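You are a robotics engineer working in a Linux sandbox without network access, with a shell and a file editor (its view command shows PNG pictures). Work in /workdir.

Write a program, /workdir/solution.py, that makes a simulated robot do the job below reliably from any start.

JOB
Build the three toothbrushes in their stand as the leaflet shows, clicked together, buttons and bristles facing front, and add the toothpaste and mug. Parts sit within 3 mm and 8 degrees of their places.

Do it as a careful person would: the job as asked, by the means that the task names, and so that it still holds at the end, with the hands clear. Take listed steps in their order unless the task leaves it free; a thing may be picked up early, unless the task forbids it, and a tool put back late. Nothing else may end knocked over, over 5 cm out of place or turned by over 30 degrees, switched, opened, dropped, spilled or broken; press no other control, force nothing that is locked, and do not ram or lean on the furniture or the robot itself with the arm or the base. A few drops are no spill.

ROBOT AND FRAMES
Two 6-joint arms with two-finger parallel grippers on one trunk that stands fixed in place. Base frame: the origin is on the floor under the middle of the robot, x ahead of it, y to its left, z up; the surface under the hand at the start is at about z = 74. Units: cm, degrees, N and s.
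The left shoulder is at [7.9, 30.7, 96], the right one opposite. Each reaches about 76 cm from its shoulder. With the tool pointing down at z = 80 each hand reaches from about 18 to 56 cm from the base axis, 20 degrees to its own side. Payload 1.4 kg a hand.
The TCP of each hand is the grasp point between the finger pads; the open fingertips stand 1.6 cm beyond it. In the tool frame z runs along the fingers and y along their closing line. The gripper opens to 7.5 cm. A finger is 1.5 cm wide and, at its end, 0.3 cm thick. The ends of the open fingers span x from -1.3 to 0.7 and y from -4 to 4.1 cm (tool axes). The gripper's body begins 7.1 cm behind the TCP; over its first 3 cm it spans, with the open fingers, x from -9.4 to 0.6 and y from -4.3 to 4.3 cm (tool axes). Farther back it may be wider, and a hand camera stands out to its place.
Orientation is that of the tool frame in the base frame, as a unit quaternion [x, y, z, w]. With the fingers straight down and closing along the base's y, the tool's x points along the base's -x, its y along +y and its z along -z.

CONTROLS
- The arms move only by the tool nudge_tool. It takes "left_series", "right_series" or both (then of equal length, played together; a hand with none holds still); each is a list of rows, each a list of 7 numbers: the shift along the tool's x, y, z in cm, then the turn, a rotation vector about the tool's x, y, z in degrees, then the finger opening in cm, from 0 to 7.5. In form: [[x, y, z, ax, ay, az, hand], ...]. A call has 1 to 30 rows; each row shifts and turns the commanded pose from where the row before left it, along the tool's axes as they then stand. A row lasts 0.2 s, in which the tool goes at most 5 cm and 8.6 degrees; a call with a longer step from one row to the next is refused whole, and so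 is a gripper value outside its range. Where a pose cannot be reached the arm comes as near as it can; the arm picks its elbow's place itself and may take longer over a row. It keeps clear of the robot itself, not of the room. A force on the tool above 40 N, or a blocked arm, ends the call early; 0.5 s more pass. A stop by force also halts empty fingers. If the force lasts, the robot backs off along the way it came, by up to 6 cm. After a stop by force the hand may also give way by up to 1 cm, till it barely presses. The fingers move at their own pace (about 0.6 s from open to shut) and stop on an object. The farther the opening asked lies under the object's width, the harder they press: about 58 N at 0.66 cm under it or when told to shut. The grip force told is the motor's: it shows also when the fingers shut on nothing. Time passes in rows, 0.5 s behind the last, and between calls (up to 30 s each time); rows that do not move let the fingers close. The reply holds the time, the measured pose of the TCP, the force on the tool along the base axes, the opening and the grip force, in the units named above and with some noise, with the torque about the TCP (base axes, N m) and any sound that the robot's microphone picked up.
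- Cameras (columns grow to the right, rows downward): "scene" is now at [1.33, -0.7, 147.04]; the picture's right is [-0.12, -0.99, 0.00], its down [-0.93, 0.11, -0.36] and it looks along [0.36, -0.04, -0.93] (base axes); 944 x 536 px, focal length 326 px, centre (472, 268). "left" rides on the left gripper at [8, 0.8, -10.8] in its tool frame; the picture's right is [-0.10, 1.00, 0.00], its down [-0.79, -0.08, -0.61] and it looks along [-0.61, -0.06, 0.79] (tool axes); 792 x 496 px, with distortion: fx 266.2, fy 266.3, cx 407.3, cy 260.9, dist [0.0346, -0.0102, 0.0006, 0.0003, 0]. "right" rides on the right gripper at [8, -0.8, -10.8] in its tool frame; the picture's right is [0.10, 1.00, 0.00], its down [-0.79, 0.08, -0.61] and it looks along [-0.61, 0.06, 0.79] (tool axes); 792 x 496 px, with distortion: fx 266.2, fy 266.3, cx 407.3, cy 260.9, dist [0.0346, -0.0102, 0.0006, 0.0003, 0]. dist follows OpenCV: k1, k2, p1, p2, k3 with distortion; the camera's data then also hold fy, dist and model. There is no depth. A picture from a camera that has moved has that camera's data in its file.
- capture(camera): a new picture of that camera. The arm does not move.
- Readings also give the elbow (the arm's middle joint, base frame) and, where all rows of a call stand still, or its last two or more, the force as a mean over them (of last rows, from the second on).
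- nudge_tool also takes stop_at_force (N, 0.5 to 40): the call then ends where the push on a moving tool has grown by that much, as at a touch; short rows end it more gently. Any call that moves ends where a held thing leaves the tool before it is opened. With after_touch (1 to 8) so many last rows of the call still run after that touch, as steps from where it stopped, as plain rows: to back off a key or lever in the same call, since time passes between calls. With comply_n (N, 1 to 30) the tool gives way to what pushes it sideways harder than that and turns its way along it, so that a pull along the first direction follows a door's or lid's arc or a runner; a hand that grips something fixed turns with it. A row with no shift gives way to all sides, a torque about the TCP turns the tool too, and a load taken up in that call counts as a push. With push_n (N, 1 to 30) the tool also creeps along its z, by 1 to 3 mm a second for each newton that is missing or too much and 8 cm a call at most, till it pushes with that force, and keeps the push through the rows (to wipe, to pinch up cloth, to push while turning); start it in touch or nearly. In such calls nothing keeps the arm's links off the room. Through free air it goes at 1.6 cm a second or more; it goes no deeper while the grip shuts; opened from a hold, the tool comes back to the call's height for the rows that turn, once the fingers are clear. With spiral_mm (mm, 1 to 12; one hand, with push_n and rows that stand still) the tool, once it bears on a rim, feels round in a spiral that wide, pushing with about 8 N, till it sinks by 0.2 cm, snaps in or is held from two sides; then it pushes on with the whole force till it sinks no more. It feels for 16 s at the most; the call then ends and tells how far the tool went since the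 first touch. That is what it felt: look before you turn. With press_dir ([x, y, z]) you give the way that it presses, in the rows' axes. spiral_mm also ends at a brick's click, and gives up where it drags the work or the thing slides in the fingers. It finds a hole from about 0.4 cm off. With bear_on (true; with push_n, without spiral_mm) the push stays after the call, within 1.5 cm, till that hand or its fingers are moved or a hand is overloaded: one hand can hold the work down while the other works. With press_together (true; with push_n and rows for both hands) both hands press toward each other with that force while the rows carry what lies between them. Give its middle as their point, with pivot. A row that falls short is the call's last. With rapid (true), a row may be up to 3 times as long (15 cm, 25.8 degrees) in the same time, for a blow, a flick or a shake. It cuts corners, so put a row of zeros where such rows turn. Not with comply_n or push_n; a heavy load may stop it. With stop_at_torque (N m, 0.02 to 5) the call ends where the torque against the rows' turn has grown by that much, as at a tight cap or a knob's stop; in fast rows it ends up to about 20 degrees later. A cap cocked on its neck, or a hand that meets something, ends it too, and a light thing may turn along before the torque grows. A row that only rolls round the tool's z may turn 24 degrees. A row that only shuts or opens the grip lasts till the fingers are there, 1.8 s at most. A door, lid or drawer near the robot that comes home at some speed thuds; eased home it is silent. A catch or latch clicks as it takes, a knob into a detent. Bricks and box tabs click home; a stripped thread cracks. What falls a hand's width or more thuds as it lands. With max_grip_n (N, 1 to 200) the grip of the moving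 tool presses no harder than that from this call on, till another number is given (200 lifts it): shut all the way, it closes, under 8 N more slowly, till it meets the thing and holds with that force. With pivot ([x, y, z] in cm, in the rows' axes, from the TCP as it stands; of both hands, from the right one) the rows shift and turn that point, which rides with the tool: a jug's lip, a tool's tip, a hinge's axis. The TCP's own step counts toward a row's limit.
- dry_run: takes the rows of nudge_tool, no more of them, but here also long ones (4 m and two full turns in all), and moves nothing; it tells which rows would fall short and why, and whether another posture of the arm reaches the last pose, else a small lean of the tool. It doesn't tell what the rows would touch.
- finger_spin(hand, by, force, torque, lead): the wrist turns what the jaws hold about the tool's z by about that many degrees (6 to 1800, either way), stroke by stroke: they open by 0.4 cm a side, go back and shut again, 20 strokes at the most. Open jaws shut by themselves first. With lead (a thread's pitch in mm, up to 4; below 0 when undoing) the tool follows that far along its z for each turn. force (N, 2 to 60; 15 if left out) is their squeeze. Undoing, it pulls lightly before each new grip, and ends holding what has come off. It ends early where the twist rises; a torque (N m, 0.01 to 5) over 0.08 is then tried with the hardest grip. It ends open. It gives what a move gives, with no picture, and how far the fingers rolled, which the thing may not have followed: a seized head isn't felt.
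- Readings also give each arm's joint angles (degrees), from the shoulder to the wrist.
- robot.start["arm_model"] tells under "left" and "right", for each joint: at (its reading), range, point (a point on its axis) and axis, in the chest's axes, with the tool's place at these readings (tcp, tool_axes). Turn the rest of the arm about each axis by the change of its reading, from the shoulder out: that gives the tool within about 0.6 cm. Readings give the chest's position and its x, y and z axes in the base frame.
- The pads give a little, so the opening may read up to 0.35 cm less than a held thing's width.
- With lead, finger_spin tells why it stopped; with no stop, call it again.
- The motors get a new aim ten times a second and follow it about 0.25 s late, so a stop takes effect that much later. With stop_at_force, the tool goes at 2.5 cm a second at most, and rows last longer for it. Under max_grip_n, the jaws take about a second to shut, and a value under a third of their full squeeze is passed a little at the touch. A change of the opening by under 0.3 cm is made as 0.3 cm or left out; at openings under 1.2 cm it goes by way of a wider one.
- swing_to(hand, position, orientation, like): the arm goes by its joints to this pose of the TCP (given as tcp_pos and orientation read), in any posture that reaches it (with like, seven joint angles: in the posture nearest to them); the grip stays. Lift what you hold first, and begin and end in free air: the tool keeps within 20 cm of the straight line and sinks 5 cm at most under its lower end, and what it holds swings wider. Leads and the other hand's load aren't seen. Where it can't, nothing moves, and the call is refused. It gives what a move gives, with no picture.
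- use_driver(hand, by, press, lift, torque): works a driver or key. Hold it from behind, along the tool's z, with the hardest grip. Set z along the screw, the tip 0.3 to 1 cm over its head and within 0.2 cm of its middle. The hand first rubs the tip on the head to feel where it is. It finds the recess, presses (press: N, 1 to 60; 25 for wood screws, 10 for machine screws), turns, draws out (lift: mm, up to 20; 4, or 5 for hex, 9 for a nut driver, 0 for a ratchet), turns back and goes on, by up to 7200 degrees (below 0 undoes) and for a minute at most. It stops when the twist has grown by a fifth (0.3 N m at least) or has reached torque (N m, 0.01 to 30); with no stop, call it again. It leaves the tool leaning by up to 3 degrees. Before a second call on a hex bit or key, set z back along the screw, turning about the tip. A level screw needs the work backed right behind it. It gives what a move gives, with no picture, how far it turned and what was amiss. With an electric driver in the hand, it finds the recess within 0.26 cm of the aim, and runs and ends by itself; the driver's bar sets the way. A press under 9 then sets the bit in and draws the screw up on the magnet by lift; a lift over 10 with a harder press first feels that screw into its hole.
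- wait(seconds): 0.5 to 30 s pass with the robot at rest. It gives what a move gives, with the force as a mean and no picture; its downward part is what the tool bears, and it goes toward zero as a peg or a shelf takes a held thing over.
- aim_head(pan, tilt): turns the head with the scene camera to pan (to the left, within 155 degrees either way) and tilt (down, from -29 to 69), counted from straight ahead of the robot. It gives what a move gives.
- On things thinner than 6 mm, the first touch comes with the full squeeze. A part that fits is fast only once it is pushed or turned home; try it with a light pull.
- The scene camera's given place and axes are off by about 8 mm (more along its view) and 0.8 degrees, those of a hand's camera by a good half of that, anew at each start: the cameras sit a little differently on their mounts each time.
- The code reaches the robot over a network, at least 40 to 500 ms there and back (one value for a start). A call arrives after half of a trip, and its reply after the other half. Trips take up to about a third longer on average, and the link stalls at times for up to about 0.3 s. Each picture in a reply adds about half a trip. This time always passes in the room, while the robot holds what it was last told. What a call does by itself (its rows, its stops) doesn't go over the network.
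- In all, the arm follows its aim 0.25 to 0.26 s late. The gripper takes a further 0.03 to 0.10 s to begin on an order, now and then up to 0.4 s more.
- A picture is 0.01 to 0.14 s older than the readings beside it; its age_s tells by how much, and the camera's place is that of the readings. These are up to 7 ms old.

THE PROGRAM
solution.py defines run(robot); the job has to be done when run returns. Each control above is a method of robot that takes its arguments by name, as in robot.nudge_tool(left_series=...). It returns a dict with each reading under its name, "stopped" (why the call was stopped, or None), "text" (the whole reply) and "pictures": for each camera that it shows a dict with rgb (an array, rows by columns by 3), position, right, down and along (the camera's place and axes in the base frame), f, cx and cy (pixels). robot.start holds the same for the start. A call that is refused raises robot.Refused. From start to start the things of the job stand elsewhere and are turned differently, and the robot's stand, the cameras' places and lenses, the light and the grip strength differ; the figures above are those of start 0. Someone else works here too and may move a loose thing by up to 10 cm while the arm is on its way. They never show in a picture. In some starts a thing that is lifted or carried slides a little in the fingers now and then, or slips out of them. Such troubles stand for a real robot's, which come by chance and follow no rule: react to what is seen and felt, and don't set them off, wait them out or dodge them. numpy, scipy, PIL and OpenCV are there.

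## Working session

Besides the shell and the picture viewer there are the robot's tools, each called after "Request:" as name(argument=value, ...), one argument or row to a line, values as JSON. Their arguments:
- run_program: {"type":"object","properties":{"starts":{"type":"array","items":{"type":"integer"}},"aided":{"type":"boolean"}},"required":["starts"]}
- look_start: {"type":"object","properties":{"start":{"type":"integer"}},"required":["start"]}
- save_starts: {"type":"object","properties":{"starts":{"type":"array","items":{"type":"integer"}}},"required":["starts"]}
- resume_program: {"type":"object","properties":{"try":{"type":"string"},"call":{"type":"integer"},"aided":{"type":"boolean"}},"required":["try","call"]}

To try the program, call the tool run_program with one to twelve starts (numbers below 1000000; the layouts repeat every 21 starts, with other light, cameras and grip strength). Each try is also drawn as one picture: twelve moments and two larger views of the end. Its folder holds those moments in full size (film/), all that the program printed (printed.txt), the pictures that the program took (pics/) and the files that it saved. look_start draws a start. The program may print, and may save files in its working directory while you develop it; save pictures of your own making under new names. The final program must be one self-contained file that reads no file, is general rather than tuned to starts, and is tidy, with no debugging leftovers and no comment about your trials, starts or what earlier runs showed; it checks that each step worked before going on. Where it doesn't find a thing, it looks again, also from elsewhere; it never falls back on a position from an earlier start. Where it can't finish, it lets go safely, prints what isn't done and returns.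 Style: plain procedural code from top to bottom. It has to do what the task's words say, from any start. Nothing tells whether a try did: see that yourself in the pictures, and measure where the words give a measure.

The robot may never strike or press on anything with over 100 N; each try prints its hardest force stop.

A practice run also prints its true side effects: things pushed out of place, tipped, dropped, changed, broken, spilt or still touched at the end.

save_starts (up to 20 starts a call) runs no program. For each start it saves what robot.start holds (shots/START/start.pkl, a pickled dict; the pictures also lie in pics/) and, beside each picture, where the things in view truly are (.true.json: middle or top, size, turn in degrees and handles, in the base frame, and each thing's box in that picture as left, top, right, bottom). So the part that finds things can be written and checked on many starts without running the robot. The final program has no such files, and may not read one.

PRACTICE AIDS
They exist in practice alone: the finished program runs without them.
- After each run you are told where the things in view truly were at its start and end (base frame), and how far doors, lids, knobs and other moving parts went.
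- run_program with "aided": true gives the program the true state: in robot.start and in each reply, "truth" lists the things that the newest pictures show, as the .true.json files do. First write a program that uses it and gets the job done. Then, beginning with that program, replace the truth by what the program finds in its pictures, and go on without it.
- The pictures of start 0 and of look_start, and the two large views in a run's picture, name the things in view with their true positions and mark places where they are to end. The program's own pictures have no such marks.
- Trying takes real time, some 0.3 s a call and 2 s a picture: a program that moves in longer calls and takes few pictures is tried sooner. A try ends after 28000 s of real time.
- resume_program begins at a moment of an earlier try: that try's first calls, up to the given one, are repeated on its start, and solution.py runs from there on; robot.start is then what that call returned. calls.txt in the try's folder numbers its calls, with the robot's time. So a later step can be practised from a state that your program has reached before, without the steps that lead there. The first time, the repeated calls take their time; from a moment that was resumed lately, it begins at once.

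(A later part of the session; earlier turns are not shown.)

```bash
cd /workdir/dev; wc -l src/*.py; cat src/00_head.py src/10_geometry.py src/20_shapes.py
```

```text
   79 src/00_head.py
  125 src/10_geometry.py
   86 src/20_shapes.py
  220 src/30_vision.py
  126 src/40_arm.py
  257 src/50_scene.py
   64 src/60_plan.py
  151 src/61_legs.py
  123 src/70_sight.py
  202 src/75_survey.py
  287 src/80_work.py
   64 src/90_run.py
 1784 total
"""Builds three toothbrushes in their stand and adds the toothpaste and the mug.

Units are cm, degrees and N. Poses are 4 x 4 matrices; a thing's own frame has its origin in
the middle of its foot, z up along its axis and its front toward -y.
"""
import cv2
import numpy as np
from numpy.linalg import inv, norm
from scipy.optimize import least_squares
from scipy.spatial import ConvexHull
from scipy.spatial.transform import Rotation

TABLE, TRUNK_RADIUS, CHEST_ROOM = 74.0, 11.0, 18.5

# The arms.
SIDE = {"left": 1, "right": -1}
ARM_BASE = {"left": np.array([6.0, 30, 96]), "right": np.array([6.0, -30, 96])}
UPPER_ARM, FOREARM, WRIST_LINK = 26.4, np.array([24.5, 0, 6]), 7.4
WRIST_CENTRE = np.array([-4.4, 0, -16.63])
FINGERS_DOWN = np.diag([-1.0, 1, -1, 1])
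JOINT_RANGE = np.array([[-110, -60, 22, -88, -88, -118], [110, 118, 155, 88, 88, 118]])
STIFFNESS = np.radians([75, 75, 75, 10, 10, 10])
FRICTION = np.array([0.15, 0.35, -0.3, 0.2, 0.2, 0.2])
MODEL_SPREAD = np.repeat([3.5, 3.5, 1.0, 1.0, 0.5, 0.5], 3)
PARKED = {"left": np.array([60.0, 0, 95, 80, 0, 0]), "right": np.array([-60.0, 0, 95, 80, 0, 0])}

# Colours: direction from grey in the plane of log(red / green) and log(blue / green), how far
# the direction may stray, and the least distance from grey.
HUES = {"teal": (183, 17, 0.35), "blue": (157, 16, 0.22), "purple": (59, 28, 0.3),
        "green": (228, 24, 0.3), "yellow": (277, 10, 0.55), "orange": (300, 12, 0.78)}
WOOD_TINT = np.array([0.29, -0.31])
EDGE_BLUR = 0.3

# The stand and what goes into it.
BRUSH_HOLES = {"teal": (-13.5, 0.4), "purple": (-7.2, 0.4), "orange": (-0.9, 0.4)}
TUBE_HOLE, MUG_HOLE = (5.4, 0.4), (12.5, 0.0)
STAND_TOP, HOLE_FLOOR, BOARD_TOP = 2.8, 0.8, 0.77
PEG_ROWS, PEG_PITCH = {"motor": 3.5, "head": -3.5}, 6.5
PEG_SIZES = {"motor": (0, 0, 1.65, 0.9), "head": (0, 0, 2.6, 0.25)}
SLABS = ("stand", "board", "block")
TURN_PERIOD = {"motor": 360, "head": 360, "tube": 180}
MARK_HEIGHTS = {"motor": 4.2, "head": 6.8, "tube": 11.0}

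# Each thing as a rounded box: half its length and width without the rounding, its height, the rounding.
SIZES = {"stand": (17, 4.25, 2.8, 0), "board": (9.35, 5.92, 0.8, 0), "block": (7.5, 2, 1.8, 0),
         "sleeve": (0, 0, 4.8, 1.2), "battery": (0, 0, 4.9, 0.7), "motor": (0, 0, 10.4, 1.25),
         "head": (0, 0.3, 7.5, 0.7), "mug": (0, 0, 8.5, 2.8), "tube": (0.7, 0, 12.6, 1.6),
         "leaflet": (21.5, 0.2, 30, 0)}
LEAFLET_LEAN = 24

# For each part: the height of the grip over its foot, its width there and the grip's force; then
# the height of its foot over the table where it is clear of its seat, where it meets the seat's
# rim, where the hand lets go and where it is home.
HANDLING = ("grip", "width", "force", "hover", "rim", "release", "home")
PARTS = {"sleeve": (3.7, 2.4, 200, 3.6, 2.8, 1.2, 0.8),
         "battery": (4.1, 1.4, 200, 6.35, 5.56, 3.6, 1.2),
         "motor": (5.4, 2.45, 200, 6.7, 5.56, 4.8, 4.8),
         "head": (3.15, 1.05, 200, 16.0, 15.2, 13.25, 13.25),
         "mug": (7.0, 5.6, 25, 3.6, 2.8, 0.7, 0.8),
         "tube": (11.0, 1.3, 18, 3.6, 2.8, 0.7, 0.8)}
GOES_ON = {"battery": "sleeve", "motor": "sleeve", "head": "motor"}
STEPS = (["sleeve"], ["battery"], ["motor"], ["head"], ["mug", "tube"])

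# Grips: the hand's pitch against a part's axis, and the heights at which a fallen part may be held.
PITCHES = (0, 10, 20, 30, 37, 44, 50, 54, 58, 62)
FALLEN_PITCHES = (52, 57, 62, 75, 90, 105, 120)
FALLEN_GRIPS = {"sleeve": (1.5, 2.5, 3.4), "battery": (1.5, 2.6, 3.6), "motor": (2, 3.5, 5, 6.5),
                "head": (1.2, 2.1, 3), "mug": (2.5, 4.5, 6.5), "tube": (1.5, 4, 5.5)}
LIFT, RELAY_COST, TUBE_SQUEEZE = 3.0, 5, 0.91

# Where a part is tried over its seat, round by round (along the hand's heading and across it),
# and the pushes that follow each other until it clicks.
FEELS = 0.17 * np.array([[(0, 0), (-1, 0), (1, 0), (-0.3, 0.9), (-0.3, -0.9)],
                         [(0, 0), (-2, 0), (2, 0), (-1.3, 1), (-1.3, -1)],
                         [(-0.5, 0), (-3, 0), (0.7, 1.1), (0.7, -1.1), (-2.3, 0)]]) - [0.09, 0]
PUSHES = (25, 33, 42)

# A part is given up after so many steps of work on it, or so many that led nowhere.
MOST_TRIES, MOST_STALLS = 30, 4
# ---------------------------------------------------------------- poses

def spin(axis, degrees):
    """Turns about the x, y or z axis (0, 1, 2) as 4 x 4 matrices."""
    angle = np.radians(degrees)
    i, j = (axis + 1) % 3, (axis + 2) % 3
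    pose = np.zeros(np.shape(angle) + (4, 4)) + np.eye(4)
    pose[..., i, i] = pose[..., j, j] = np.cos(angle)
    pose[..., j, i] = np.sin(angle)
    pose[..., i, j] = -np.sin(angle)
    return pose


def shift(offset):
    offset = np.asarray(offset, float)
    pose = np.zeros(offset.shape[:-1] + (4, 4)) + np.eye(4)
    pose[..., :3, 3] = offset
    return pose


def motion(step):
    """The pose of a shift (cm) followed by a rotation vector (degrees)."""
    pose = shift(step[:3])
    pose[:3, :3] = cv2.Rodrigues(np.radians(np.asarray(step[3:], float)))[0]
    return pose


def step_between(start, end):
    """The shift and rotation vector, in the axes of start, that lead to end."""
    pose = inv(start) @ end
    return np.concatenate([pose[..., :3, 3], Rotation.from_matrix(pose[..., :3, :3]).as_rotvec(degrees=True)], -1)


def carry(pose, points):
    return np.asarray(points) @ np.swapaxes(pose[..., :3, :3], -1, -2) + pose[..., None, :3, 3]


def upright(place, yaw=0.0):
    return shift(place) @ spin(2, yaw)


def lifted(pose, height):
    return shift([0, 0, height]) @ pose


def yaw_of(pose):
    return np.degrees(np.arctan2(pose[1, 0], pose[0, 0]))


def tilt_of(pose):
    return np.degrees(np.arccos(np.clip(pose[2, 2], -1, 1)))


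def wrap(degrees, period=360):
    return (degrees + period / 2) % period - period / 2


def unit(vectors):
    return vectors / (norm(vectors, axis=-1, keepdims=True) + 1e-12)


def slopes(function, at, size=1e-3):
    """A function's value and its Jacobian."""
    value = function(at)
    return value, np.stack([function(at + size * e) - value for e in np.eye(len(at))], -1) / size


# ---------------------------------------------------------------- the arms' geometry

def links(hand, joints):
    """Poses of the elbow, the wrist's first joint, the wrist's centre and the tool."""
    q = np.moveaxis(np.asarray(joints, float), -1, 0)
    elbow = shift(ARM_BASE[hand]) @ spin(2, q[0]) @ shift([2, 0, 0]) @ spin(1, q[1]) @ shift([0, 0, UPPER_ARM])
    knuckle = elbow @ spin(1, q[2] - 90) @ shift(FOREARM)
    wrist = knuckle @ spin(1, q[3] - 90) @ shift([0, 0, -WRIST_LINK]) @ spin(0, q[4]) @ spin(2, q[5])
    return elbow, knuckle, wrist, wrist @ FINGERS_DOWN @ shift(-WRIST_CENTRE)


def solve_joints(hand, tool):
    """The joint angles of tool poses; the elbow is straight where the arm is too short."""
    wrist = carry(tool, [WRIST_CENTRE])[..., 0, :] - ARM_BASE[hand]
    heading = np.degrees(np.arctan2(wrist[..., 1], wrist[..., 0]))
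    local = spin(2, -heading) @ tool @ FINGERS_DOWN
    lean = np.arctan2(-local[..., 0, 2], local[..., 2, 2])
    sway = -np.degrees(np.arcsin(np.clip(local[..., 1, 2], -1, 1)))
    rolled = spin(0, -sway) @ spin(1, np.degrees(lean)) @ local
    out = np.hypot(wrist[..., 0], wrist[..., 1]) - 2 - WRIST_LINK * np.sin(lean)
    up = wrist[..., 2] + WRIST_LINK * np.cos(lean)
    fore = norm(FOREARM)
    cosine = (out ** 2 + up ** 2 - UPPER_ARM ** 2 - fore ** 2) / (2 * UPPER_ARM * fore)
    bend = np.arccos(np.clip(cosine, -1, 1))
    shoulder = np.degrees(np.arctan2(out, up) - np.arctan2(fore * np.sin(bend), UPPER_ARM + fore * np.cos(bend)))
    elbow = np.degrees(bend + np.arctan2(FOREARM[2], FOREARM[0]))
    return np.stack([heading, shoulder, elbow, 180 - np.degrees(lean) - shoulder - elbow, sway,
                     np.degrees(np.arctan2(rolled[..., 1, 0], rolled[..., 0, 0]))], -1)


def joint_room(joints):
    """Degrees left to the nearest joint limit."""
    return np.minimum(joints - JOINT_RANGE[0], JOINT_RANGE[1] - joints).min(-1)


def hand_pose(place, yaw, pitch):
    """The tool at a place, heading along yaw, its fingers raised by pitch from straight down."""
    return shift(place) @ spin(2, yaw) @ spin(1, -np.asarray(pitch)) @ FINGERS_DOWN


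def jacobian(hand, joints):
    """Shift (cm) and turn (degrees) of the tool along the base axes for a degree of each joint."""
    tool = links(hand, joints)[3]
    moved = links(hand, joints + 1e-3 * np.eye(6))[3]
    turns = Rotation.from_matrix(moved[:, :3, :3] @ tool[:3, :3].T).as_rotvec(degrees=True)
    return np.c_[moved[:, :3, 3] - tool[:3, 3], turns].T / 1e-3


def read_joints(hand, reply):
    """Joint angles from a reply, sharpened by the finer reading of the tool's pose."""
    told, side = reply[hand + "_joint angles"], SIDE[hand]
    joints = np.array([-side * told[0], told[1], told[3], told[4], side * (told[5] - 90), side * told[6]])
    tool = links(hand, joints)[3]
    turn = Rotation.from_quat(reply[hand + "_orientation"]) * Rotation.from_matrix(tool[:3, :3].T)
    miss = np.r_[reply[hand + "_tcp_pos"] - tool[:3, 3], turn.as_rotvec(degrees=True)]
    weights = np.repeat([6.0, 0.9], 3)
    rows = jacobian(hand, joints) * weights[:, None]
    return joints + np.linalg.solve(rows.T @ rows + np.eye(6), rows.T @ (miss * weights))
# ---------------------------------------------------------------- shapes, as sets of convex solids

def solid(points, colour, traced=True):
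    """The convex hull of points. The outline of a traced solid is looked for in pictures."""
    points = np.asarray(points, float)
    hull = ConvexHull(points)
    faces = hull.equations
    edges, sides = [], []
    for face, (corners, others) in enumerate(zip(hull.simplices, hull.neighbors)):
        for k, other in enumerate(others):
            if other > face and faces[face, :3] @ faces[other, :3] < 1 - 1e-9:
                edges.append(points[np.delete(corners, k)])
                sides.append(faces[[face, other]])
    middle = (points.min(0) + points.max(0)) / 2
    return dict(colour=colour, traced=traced, points=points[hull.vertices], planes=np.unique(faces.round(7), axis=0),
                edges=np.array(edges), sides=np.array(sides), middle=middle, size=norm(points - middle, axis=1).max())


def lathe(profile, centre=(0, 0)):
    """Rings of points around a vertical axis, one for each (height, radius)."""
    angles = np.linspace(0, 2 * np.pi, 40, endpoint=False)
    return np.concatenate([np.c_[centre[0] + radius * np.cos(angles), centre[1] + radius * np.sin(angles),
                                 np.full(40, height)] for height, radius in profile])


def box(xs, ys, zs):
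    return np.array([(x, y, z) for x in xs for y in ys for z in zs])


def hole(centre, radius, height):
    return solid(lathe([(height - 0.01, radius), (height + 0.01, radius)], centre), "shade")


def stand_shape():
    xs, ys = (-17, 17), (-4.25, 4.25)
    shape = [solid(box(xs, ys, (0, STAND_TOP - 0.02)), None, False),
             solid(box(xs, ys, (STAND_TOP - 0.02, STAND_TOP)), "white"),
             hole(TUBE_HOLE, 1.66, STAND_TOP), hole(MUG_HOLE, 2.86, STAND_TOP)]
    for colour, (x, y) in BRUSH_HOLES.items():
        shape.append(hole((x, y), 1.26, STAND_TOP))
        shape.append(solid(box((x - 1.4, x + 1.4), (-4.27, -2.19), (STAND_TOP - 0.01, STAND_TOP + 0.02)), colour))
        shape.append(solid(box((x - 1.4, x + 1.4), (-4.27, -4.2), (0.5, STAND_TOP)), colour, False))
    return shape


def part_shape(kind, colour):
    if kind == "sleeve":
        return [solid(lathe([(0, 1.03), (0.17, 1.195), (4, 1.195)]), colour),
                solid(lathe([(4, 0.97), (4.76, 0.97)]), "white"), hole((0, 0), 0.745, 4.76)]
    if kind == "battery":
        return [solid(lathe([(0, 0.645), (0.05, 0.695), (3.85, 0.695)]), colour),
                solid(lathe([(3.85, 0.695), (4.86, 0.695)]), "white")]
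    if kind == "motor":
        return [solid(lathe([(0, 1.24), (1.3, 1.25), (5.55, 1.215), (8.41, 0.875)]), colour),
                solid(lathe([(8.41, 0.245), (10.28, 0.245), (10.4, 0.14)]), "steel"),
                solid(box((-0.39, 0.39), (-1.32, -1.1), (3.32, 4.98)), "white")]
    if kind == "head":
        disc = carry(shift([0, 0, 6.8]) @ spin(0, 90), lathe([(-0.32, 0.68), (0.21, 0.68), (1.09, 0.605)]))
        return [solid(lathe([(0, 0.688), (2.1, 0.615), (4.4, 0.385)]), colour),
                solid(lathe([(4.4, 0.385), (6.25, 0.335)]), colour), solid(disc, "white")]
    if kind == "tube":
        sections = ((2.58, 1.52, 1.52), (6.15, 1.81, 1.35), (8.65, 2.09, 0.85), (11.15, 2.37, 0.34), (12.65, 2.4, 0.06))
        rings = [lathe([(height, 1)]) * [x, y, 1] for height, x, y in sections]
        return [*(solid(np.r_[low, high], colour) for low, high in zip(rings, rings[1:])),
                solid(lathe([(0, 1.43), (0.17, 1.6), (2.5, 1.6), (2.58, 1.53)]), "white")]
    if kind == "mug":
        return [solid(lathe([(0, 2.55), (0.25, 2.8), (8.49, 2.8)]), colour), hole((0, 0), 2.58, 8.49)]
    x, y, height, _ = SIZES[kind]
    return [solid(box((-x, x), (-y, y), (0, height)), colour)]


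def hand_shape(opening):
    """The fingers and the gripper's body in the tool frame."""
    shape = [solid(box((-9.4, 0.6), (-4.8, 4.8), (-12, -7.1)), "black", False)]
    joint = [(0.53, 0, -0.6), (0.53, 0.56, -0.6), (-2.5, 0, -0.6), (-2.5, 0.36, -0.6)]
    tip = np.r_[box((0.35, -0.79), (0, 0.31), (1.6,)), joint]
    root = np.r_[joint, [(0.7, 2.4, -4), (0.7, 2.7, -7.1), (0.7, 0.2, -7.1), (-9.4, 0.2, -7.1), (-9.4, 1.5, -7.1)]]
    for side in (1, -1):
        shape.append(solid((tip + [0, opening / 2, 0]) * [1, side, 1], "black"))
        shape.append(solid((root + [0, opening / 2, 0]) * [1, side, 1], "black", False))
    return shape


def shadow_shape(opening):
    """The gap between the fingers, where a held part is too dark to make out."""
    return [solid(np.concatenate([piece["points"] for piece in hand_shape(opening)[1:]]), None, False)]
```

```bash
cd /workdir/dev; cat src/30_vision.py src/40_arm.py
```

```text
# ---------------------------------------------------------------- pictures

def camera_pose(picture):
    pose = shift(picture["position"])
    left, _, right = np.linalg.svd(np.array([picture["right"], picture["down"], picture["along"]]).T)
    pose[:3, :3] = left @ right
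    return pose


def make_view(picture, pose):
    return dict(rgb=picture["rgb"].astype(np.float32), pose=pose,
                focal=np.array([picture["f"], picture.get("fy", picture["f"])]),
                centre=np.array([picture["cx"], picture["cy"]]) - 0.5, lens=picture.get("dist", np.zeros(5)))


def project(view, points):
    local = (points - view["pose"][:3, 3]) @ view["pose"][:3, :3]
    flat = local[..., :2] / np.maximum(local[..., 2:], 1e-3)
    square = np.minimum((flat ** 2).sum(-1, keepdims=True), 3.6)
    k1, k2, p1, p2, _ = view["lens"]
    skew = 2 * flat[..., :1] * flat[..., 1:] * [p1, p2] + (square + 2 * flat ** 2) * [p2, p1]
    return view["centre"] + view["focal"] * (flat * (1 + k1 * square + k2 * square ** 2) + skew)


def point_at(view, pixel, height):
    """Where the ray through a pixel meets a level plane."""
    flat = np.zeros(2)
    for _ in range(8):
        flat += (pixel - project(view, carry(view["pose"], [[*flat, 1]]))[0]) / view["focal"]
    ray = view["pose"][:3, :3] @ [*flat, 1]
    return view["pose"][:3, 3] + ray * (height - view["pose"][2, 3]) / min(ray[2], -1e-6)


def in_picture(view, pixels, border=5):
    return ((pixels > border) & (pixels < np.array(view["rgb"].shape[1::-1]) - border)).all(-1)


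def sample(image, pixels):
    return cv2.remap(image, pixels.astype(np.float32), None, cv2.INTER_LINEAR, borderMode=cv2.BORDER_REPLICATE)


def table_grid(xs, ys, pitch, height=TABLE):
    x, y = np.meshgrid(np.arange(*xs, pitch), np.arange(*ys, pitch))
    return np.stack([x, y, np.full(x.shape, height)], -1)


def wood_colour(view):
    """The colour of the table, which tells how this camera and this light tint things."""
    pixels = project(view, table_grid((26, 86), (-55, 55), 1.0))
    colours = sample(view["rgb"], pixels)[in_picture(view, pixels)] + 4
    red, blue = np.log(colours[:, [0, 2]] / colours[:, [1]]).T
    return np.median(colours[(red > 0.2) & (red < 0.55) & (blue < -0.2) & (blue > -0.7)], axis=0)


def ramp(value, low, high):
    return np.clip((value - low) / (high - low), 0, 1)


def likeness(rgb, colour, wood):
    """From 0 to 1, how well picture values fit a named colour."""
    level = np.log((rgb + 4) / wood)
    red = level[..., 0] - level[..., 1] + WOOD_TINT[0]
    blue = level[..., 2] - level[..., 1] + WOOD_TINT[1]
    strength, light = np.hypot(red, blue), level[..., 1]
    if colour in HUES:
        hue, stray, least = HUES[colour]
        off = abs(wrap(np.degrees(np.arctan2(blue, red)) - hue))
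        least = least * (1 - 0.55 * ramp(rgb.max(-1), 215, 255))
        return ramp(off, stray * 1.3, stray * 0.7) * ramp(strength, least * 0.8, least * 1.25) * ramp(light, -1.6, -1.1)
    plain = ramp(strength, 0.36, 0.2)
    if colour == "white":
        return plain * ramp(light, -0.3, 0.7)
    if colour == "grey":
        return ramp(np.hypot(red + 0.06, blue - 0.06), 0.22, 0.1) * ramp(light, -0.8, -0.4) * ramp(light, 0.9, 0.6)
    if colour == "steel":
        return plain * ramp(light, 0.8, 0.3)
    if colour == "black":
        return ramp(strength, 0.4, 0.22) * ramp(light, 0.5, -0.1)
    if colour == "wood":
        return ramp(np.hypot(red - WOOD_TINT[0], (blue - WOOD_TINT[1]) / 2), 0.17, 0.11)
    return ramp(light, 1.15, -0.35) * 1.5


# ---------------------------------------------------------------- fitting shapes to pictures

def hidden(eye, points, blockers):
    """Which points lie behind or in one of the blockers, a list of (pose, shape)."""
    covered = np.zeros(len(points), bool)
    for pose, shape in blockers:
        start = carry(inv(pose), [eye])[0]
        rays = carry(inv(pose), points) - start
        lengths = norm(rays, axis=1)
        rays = rays / lengths[:, None]
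        for piece in shape:
            near = np.flatnonzero(~covered & (norm(np.cross(rays, piece["middle"] - start), axis=1) < piece["size"]))
            if len(near):
                rate = rays[near] @ piece["planes"][:, :3].T + 1e-12
                depth = -(piece["planes"] @ [*start, 1]) / rate
                enter, leave = np.where(rate < 0, depth, 0).max(1), np.where(rate > 0, depth, np.inf).min(1)
                covered[near] = (enter < leave - 1e-4) & (enter < lengths[near] - 0.06)
    return covered


def outline(view, shape, pose, blockers=(), spacing=2.5):
    """Points on the visible outlines of a shape, in its own frame, with their outward directions.

    Their weights let the short ends of a part count beside its long sides.
    """
    eye = carry(inv(pose), [view["pose"][:3, 3]])[0]
    points, outward, colours = [], [], []
    for piece in shape:
        facing = piece["sides"] @ [*eye, 1] > 0
        edges = piece["edges"][facing[:, 0] != facing[:, 1]]
        if not piece["traced"] or not len(edges):
            continue
        ends = unit(edges - eye)
        marks = np.r_[0, np.cumsum(norm(ends[:, 1] - ends[:, 0], axis=1))]
        count = int(np.clip(marks[-1] * view["focal"][0] / spacing, 8, 140))
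        number_of, share = np.divmod(np.interp((np.arange(count) + 0.5) * marks[-1] / count, marks,
                                               np.arange(len(marks))), 1)
        start, end = edges[number_of.astype(int)].transpose(1, 0, 2)
        across = unit(np.cross(start - eye, end - eye))
        points.append(start + share[:, None] * (end - start))
        outward.append(across * np.sign(across @ (eye - piece["middle"]))[:, None])
        colours += [piece["colour"]] * count
    points, outward = np.concatenate(points), np.concatenate(outward)
    placed = carry(pose, points)
    pixels = project(view, placed)
    normals = unit(project(view, carry(pose, points + 0.01 * outward)) - pixels)
    seen = in_picture(view, pixels) & ~hidden(view["pose"][:3, 3], placed, [(pose, shape)])
    margin = 2 * outward * norm(points - eye, axis=1, keepdims=True) / view["focal"][0]
    for side in (1, -1):
        seen[seen] = ~hidden(view["pose"][:3, 3], carry(pose, (points + side * margin)[seen]), blockers)
    colours, beyond = np.array(colours), eye + 3 * (points + margin - eye)
    for colour in set(colours):
        chosen = seen & (colours == colour)
        alike = [piece for piece in shape if piece["colour"] == colour]
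        seen[chosen] = ~hidden(eye, beyond[chosen], [(np.eye(4), alike)])
    weights = (np.maximum(normals[seen] @ normals[seen].T, 0) ** 6).sum(1) ** -0.6
    return dict(points=points[seen], pixels=pixels[seen], normals=normals[seen], colours=colours[seen],
                weights=weights / weights.sum())


def sweep(view, line, reach, stride=1, gap=1.5):
    """The shift in pixels that best lays an outline on the picture, and how well it then fits."""
    steps = np.arange(-reach, reach + 1, stride)
    corner = np.floor(line["pixels"].min(0) - reach - gap - 2).astype(int)
    width, height = np.ceil(line["pixels"].max(0) + reach + gap + 3).astype(int) - corner
    patch = sample(view["rgb"], np.stack(np.meshgrid(np.arange(width), np.arange(height)), -1) + corner)
    charts = {colour: likeness(patch, colour, view["wood"]) for colour in set(line["colours"])}
    total = np.zeros((len(steps), len(steps)))
    for pixel, normal, colour, weight in zip(line["pixels"] - corner, line["normals"], line["colours"], line["weights"]):
        inner, outer = (charts[colour][y - reach:y + reach + 1:stride, x - reach:x + reach + 1:stride]
                        for x, y in np.round([pixel - gap * normal, pixel + gap * normal]).astype(int))
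        total += weight * np.maximum(inner - outer, -0.15)
    row, column = np.unravel_index(total.argmax(), total.shape)
    return steps[[column, row]], total.max()


def find_edges(view, line, reach):
    """For each outline point, how far out along its normal its colour ends, and how clearly."""
    steps = np.arange(-reach - 3, reach + 3.01, 0.5)
    grid = line["pixels"][:, None] + steps[:, None] * line["normals"][:, None]
    along = line["normals"][:, None, ::-1] * [0.7, -0.7]
    rgb = sum(sample(view["rgb"], grid + k * along) for k in (-1, 0, 1)) / 3
    member = np.zeros(rgb.shape[:2])
    for colour in set(line["colours"]):
        chosen = line["colours"] == colour
        member[chosen] = likeness(rgb[chosen], colour, view["wood"])
    level = np.log(rgb + 12)
    sharp = ramp(norm(level[:, 4:-8] - level[:, 8:-4], axis=-1), 0.05, 0.3)
    fall = sharp * (0.3 + 0.7 * np.maximum(member[:, 3:-9] - member[:, 9:-3], -0.1))
    best = (fall * np.exp(-0.5 * (steps[6:-6] / (reach + 1)) ** 2)).argmax(1)
    rows = np.arange(len(best))[:, None]
    window = ((rgb[rows, best[:, None] + np.arange(13)] + 4) / 255) ** 2.2
    contrast = window[:, :3].mean(1) - window[:, -3:].mean(1)
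    slope = np.einsum("nsc,nc->ns", window[:, :-2] - window[:, 2:], contrast)
    slope = np.maximum(slope - 0.25 * slope.max(1, keepdims=True), 0) + 1e-12
    offsets = steps[6 + best] + slope @ np.arange(-2.5, 2.6, 0.5) / slope.sum(1)
    return offsets, fall[rows[:, 0], best]


def fit(view, shape, pose, spread, search=0.0, blockers=(), frame=None):
    """Moves a shape until its outline lies on the picture's edges.

    spread gives how far it may shift and turn along the axes of frame (its own, if None);
    search is how far off (cm) it may be at first. Returns the pose, the share of the outline
    that was found, the number of points found and how firmly they fix the pose.
    """
    frame = pose if frame is None else frame
    rider, step, prior = inv(frame) @ pose, np.zeros(7), np.r_[spread, EDGE_BLUR] ** -2
    scale = view["focal"][0] / norm(carry(pose, [shape[0]["middle"]])[0] - view["pose"][:3, 3])
    wide = int(np.clip(search * scale, 0, 70))
    reaches = [reach for reach in (14, 9, 6) if reach < 0.2 * wide * shape[0]["size"] ** 0.4] + [4, 3, 2, 1.5]
    for reach in ([0] if wide > 2 else []) + reaches:
        line = outline(view, shape, frame @ motion(step[:6]) @ rider, blockers)
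        if len(line["points"]) < 8:
            return dict(pose=pose, share=0.0, count=0)
        if reach:
            offsets, clear = find_edges(view, line, reach)
        else:
            offsets = line["normals"] @ sweep(view, line, wide, 1 + wide // 25, 1.5 + wide / 25)[0]
            clear = np.ones(len(offsets))
        edges = line["pixels"] + offsets[:, None] * line["normals"]
        trust = ramp(clear, 0.1, 0.35) * line["weights"] * min(len(offsets), 25) / 0.3 ** 2
        for _ in range(4):
            misses, rows = slopes(lambda s: s[6] + ((project(view, carry(frame @ motion(s[:6]) @ rider, line["points"]))
                                                     - edges) * line["normals"]).sum(1), step)
            weights = trust / (1 + (misses / (reach / 3 if reach else 99)) ** 2)
            firm = rows.T @ (rows * weights[:, None])
            step = step - np.linalg.solve(firm + np.diag(prior), rows.T @ (weights * misses) + prior * step)
    found = (abs(misses) < 0.9) & (clear > 0.15)
    firm = firm[:6, :6] - np.outer(firm[6, :6], firm[6, :6]) / (firm[6, 6] + prior[6])
    return dict(pose=frame @ motion(step[:6]) @ rider, share=line["weights"] @ found, count=found.sum(), firm=firm,
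                line=line, found=found, blur=step[6])


def narrowed(spread, seen):
    """What is left of a spread after a fit."""
    return np.sqrt(np.diag(inv(seen["firm"] + np.diag(spread ** -2))))
# ---------------------------------------------------------------- driving an arm

def new_arm(robot, hand):
    """An arm's state. Its model holds the errors of its six joints, its base and its tool."""
    joints = read_joints(hand, robot.start)
    mount = inv(links(hand, joints)[3]) @ camera_pose(robot.start["pictures"][hand])
    return dict(robot=robot, hand=hand, joints=joints, aim=joints, lag=np.zeros(6), opening=7.5, width=7.5,
                adrift=False, ready=False, load=None, told_mount=mount, mount=mount, wood=None, sights=[], model=np.zeros(18),
                doubt=np.diag(MODEL_SPREAD ** 2))


def base_error(arm, model):
    return shift(ARM_BASE[arm["hand"]]) @ motion(model[6:12]) @ shift(-ARM_BASE[arm["hand"]])


def tool_at(arm, joints=None, model=None):
    """Where the tool truly is at these joint readings."""
    joints, model = arm["joints"] if joints is None else joints, arm["model"] if model is None else model
    return base_error(arm, model) @ links(arm["hand"], joints + model[:6])[3] @ motion(model[12:])


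def joints_for(arm, tool):
    """The joint readings at which the tool truly has this pose."""
    model = arm["model"]
    return solve_joints(arm["hand"], inv(base_error(arm, model)) @ tool @ inv(motion(model[12:]))) - model[:6]


def rows_through(hand, aims, rapid):
    """The tool's steps through sets of joint angles; a step that is too long for a row is halved."""
    poses = links(hand, aims)[3]
    steps = step_between(poses[:-1], poses[1:])
    sizes = np.maximum(norm(steps[:, :3], axis=1) / 4.9, norm(steps[:, 3:], axis=1) / 8.4) / (3 if rapid else 1)
    long = np.flatnonzero(sizes > 1)
    if len(long):
        return rows_through(hand, np.insert(aims, long + 1, (np.array(aims)[long] + np.array(aims)[long + 1]) / 2, 0), rapid)
    return steps


def play(arm, aims, opening=None, **options):
    """Commands a row for each set of joint angles and takes in the readings that follow."""
    hand = arm["hand"]
    arm["opening"] = arm["opening"] if opening is None else float(opening)
    rows = [[*step.tolist(), arm["opening"]] for step in rows_through(hand, [arm["aim"], *aims], "rapid" in options)]
    text = ""
    for first in range(0, len(rows), 30):
        reply = arm["robot"].nudge_tool(**{hand + "_series": rows[first:first + 30]}, **options)
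        text += reply["text"]
        if reply["stopped"]:
            break
    joints = read_joints(hand, reply)
    arm.update(joints=joints, aim=joints if reply["stopped"] else aims[-1], width=reply[hand + "_grip_width"])
    arm["adrift"] |= bool(reply["stopped"]) or "out of reach" in text
    return dict(reply, text=text)


def anchor(arm):
    """Commands the pose that the arm has: after a stop or a pose out of reach, the command is no longer known."""
    hand, side, q = arm["hand"], SIDE[arm["hand"]], arm["joints"]
    tool = links(hand, q)[3]
    try:
        reply = arm["robot"].swing_to(hand=hand, position=tool[:3, 3].tolist(),
                                      orientation=Rotation.from_matrix(tool[:3, :3]).as_quat().tolist(),
                                      like=np.r_[-side * q[0], q[1], 0, q[2:4], 90 + side * q[4], side * q[5]].tolist())
    except arm["robot"].Refused:
        return
    arm.update(aim=q, joints=read_joints(hand, reply), lag=np.zeros(6), adrift=bool(reply["stopped"]))


def fill_in(hand, corners, stride):
    """Joint angles along straight lines through the corners, starting and stopping gently."""
    fine = np.concatenate([np.linspace(start, end, 20, endpoint=False) for start, end in zip(corners, corners[1:])]
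                          + [[corners[-1]]])
    poses = links(hand, fine)[3]
    turns = Rotation.from_matrix(np.swapaxes(poses[:-1, :3, :3], 1, 2) @ poses[1:, :3, :3]).magnitude()
    lengths = np.maximum(norm(np.diff(poses[:, :3, 3], axis=0), axis=1), np.degrees(turns) / 1.7)
    marks = np.r_[0, np.cumsum(lengths + 1e-9)]
    count = int(marks[-1] / stride) + 4
    paces = np.minimum(np.minimum(np.arange(count) + 0.7, np.arange(count)[::-1] + 0.5), 2.5)
    stops = marks[-1] * np.cumsum(paces) / paces.sum()
    return np.stack([np.interp(stops, marks, column) for column in fine.T], -1)


def glide(arm, corners, stride=4.0, opening=None, settle=False):
    """Moves through joint readings.

    Settling shakes the joints' friction out at the end, and so shows how far they lag behind the command.
    """
    aims = fill_in(arm["hand"], np.array([arm["aim"], *(np.array(corners) + arm["lag"])]), stride)
    far = abs(corners[-1] - arm["joints"]).max() > 12
    if settle:
        aims = np.r_[aims, aims[-1] + tremor(np.linspace(3, 0, 9))]
    reply = play(arm, aims, opening)
    if settle and not reply["stopped"]:
        arm["lag"] = arm["lag"] + (1 if far else 0.5) * (arm["aim"] - arm["joints"] - arm["lag"])
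    return reply


def tremor(sizes):
    """Joint steps to and fro, in multiples of the joints' friction."""
    return np.outer(sizes * (-1) ** np.arange(len(sizes)), FRICTION)


def set_fingers(arm, opening, force=200):
    return play(arm, [arm["aim"]] * 3, opening, max_grip_n=force)


def slide(arm, tools, stride=2.0, settle=True):
    """Moves the tool along straight lines through some poses."""
    poses = [start @ motion(share * step_between(start, end))
             for start, end in zip([tool_at(arm), *tools], tools) for share in (0, 0.25, 0.5, 0.75, 1)]
    return glide(arm, joints_for(arm, np.array(poses)), stride, None, settle)


def give(arm, force):
    """The joint angles by which the command has to lead for the tool to press down with a force."""
    return -force * jacobian(arm["hand"], arm["joints"] + arm["model"][:6])[2] * np.degrees(0.01) / STIFFNESS


def sink(arm, tool, force=0.0):
    """Lowers the tool to a pose near by and then presses down lightly, trembling so that nothing sticks."""
    drop = tool_at(arm)[2, 3] - tool[2, 3]
    heights = np.r_[np.linspace(drop, 0, 4 + int(abs(drop) / 0.3)), np.zeros(9)]
    forces = force * ramp(np.arange(len(heights))[::-1], 9, 6)
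    aims = joints_for(arm, shift(np.outer(heights, [0, 0, 1])) @ tool) + arm["lag"] + np.outer(forces, give(arm, 1))
    sizes = np.r_[np.full(len(heights) - 9, 1.5), 2, 3, 3.5, 3.5, 3.5, 3.5, 2.5, 1.3, 0]
    return play(arm, aims + tremor(sizes))
```

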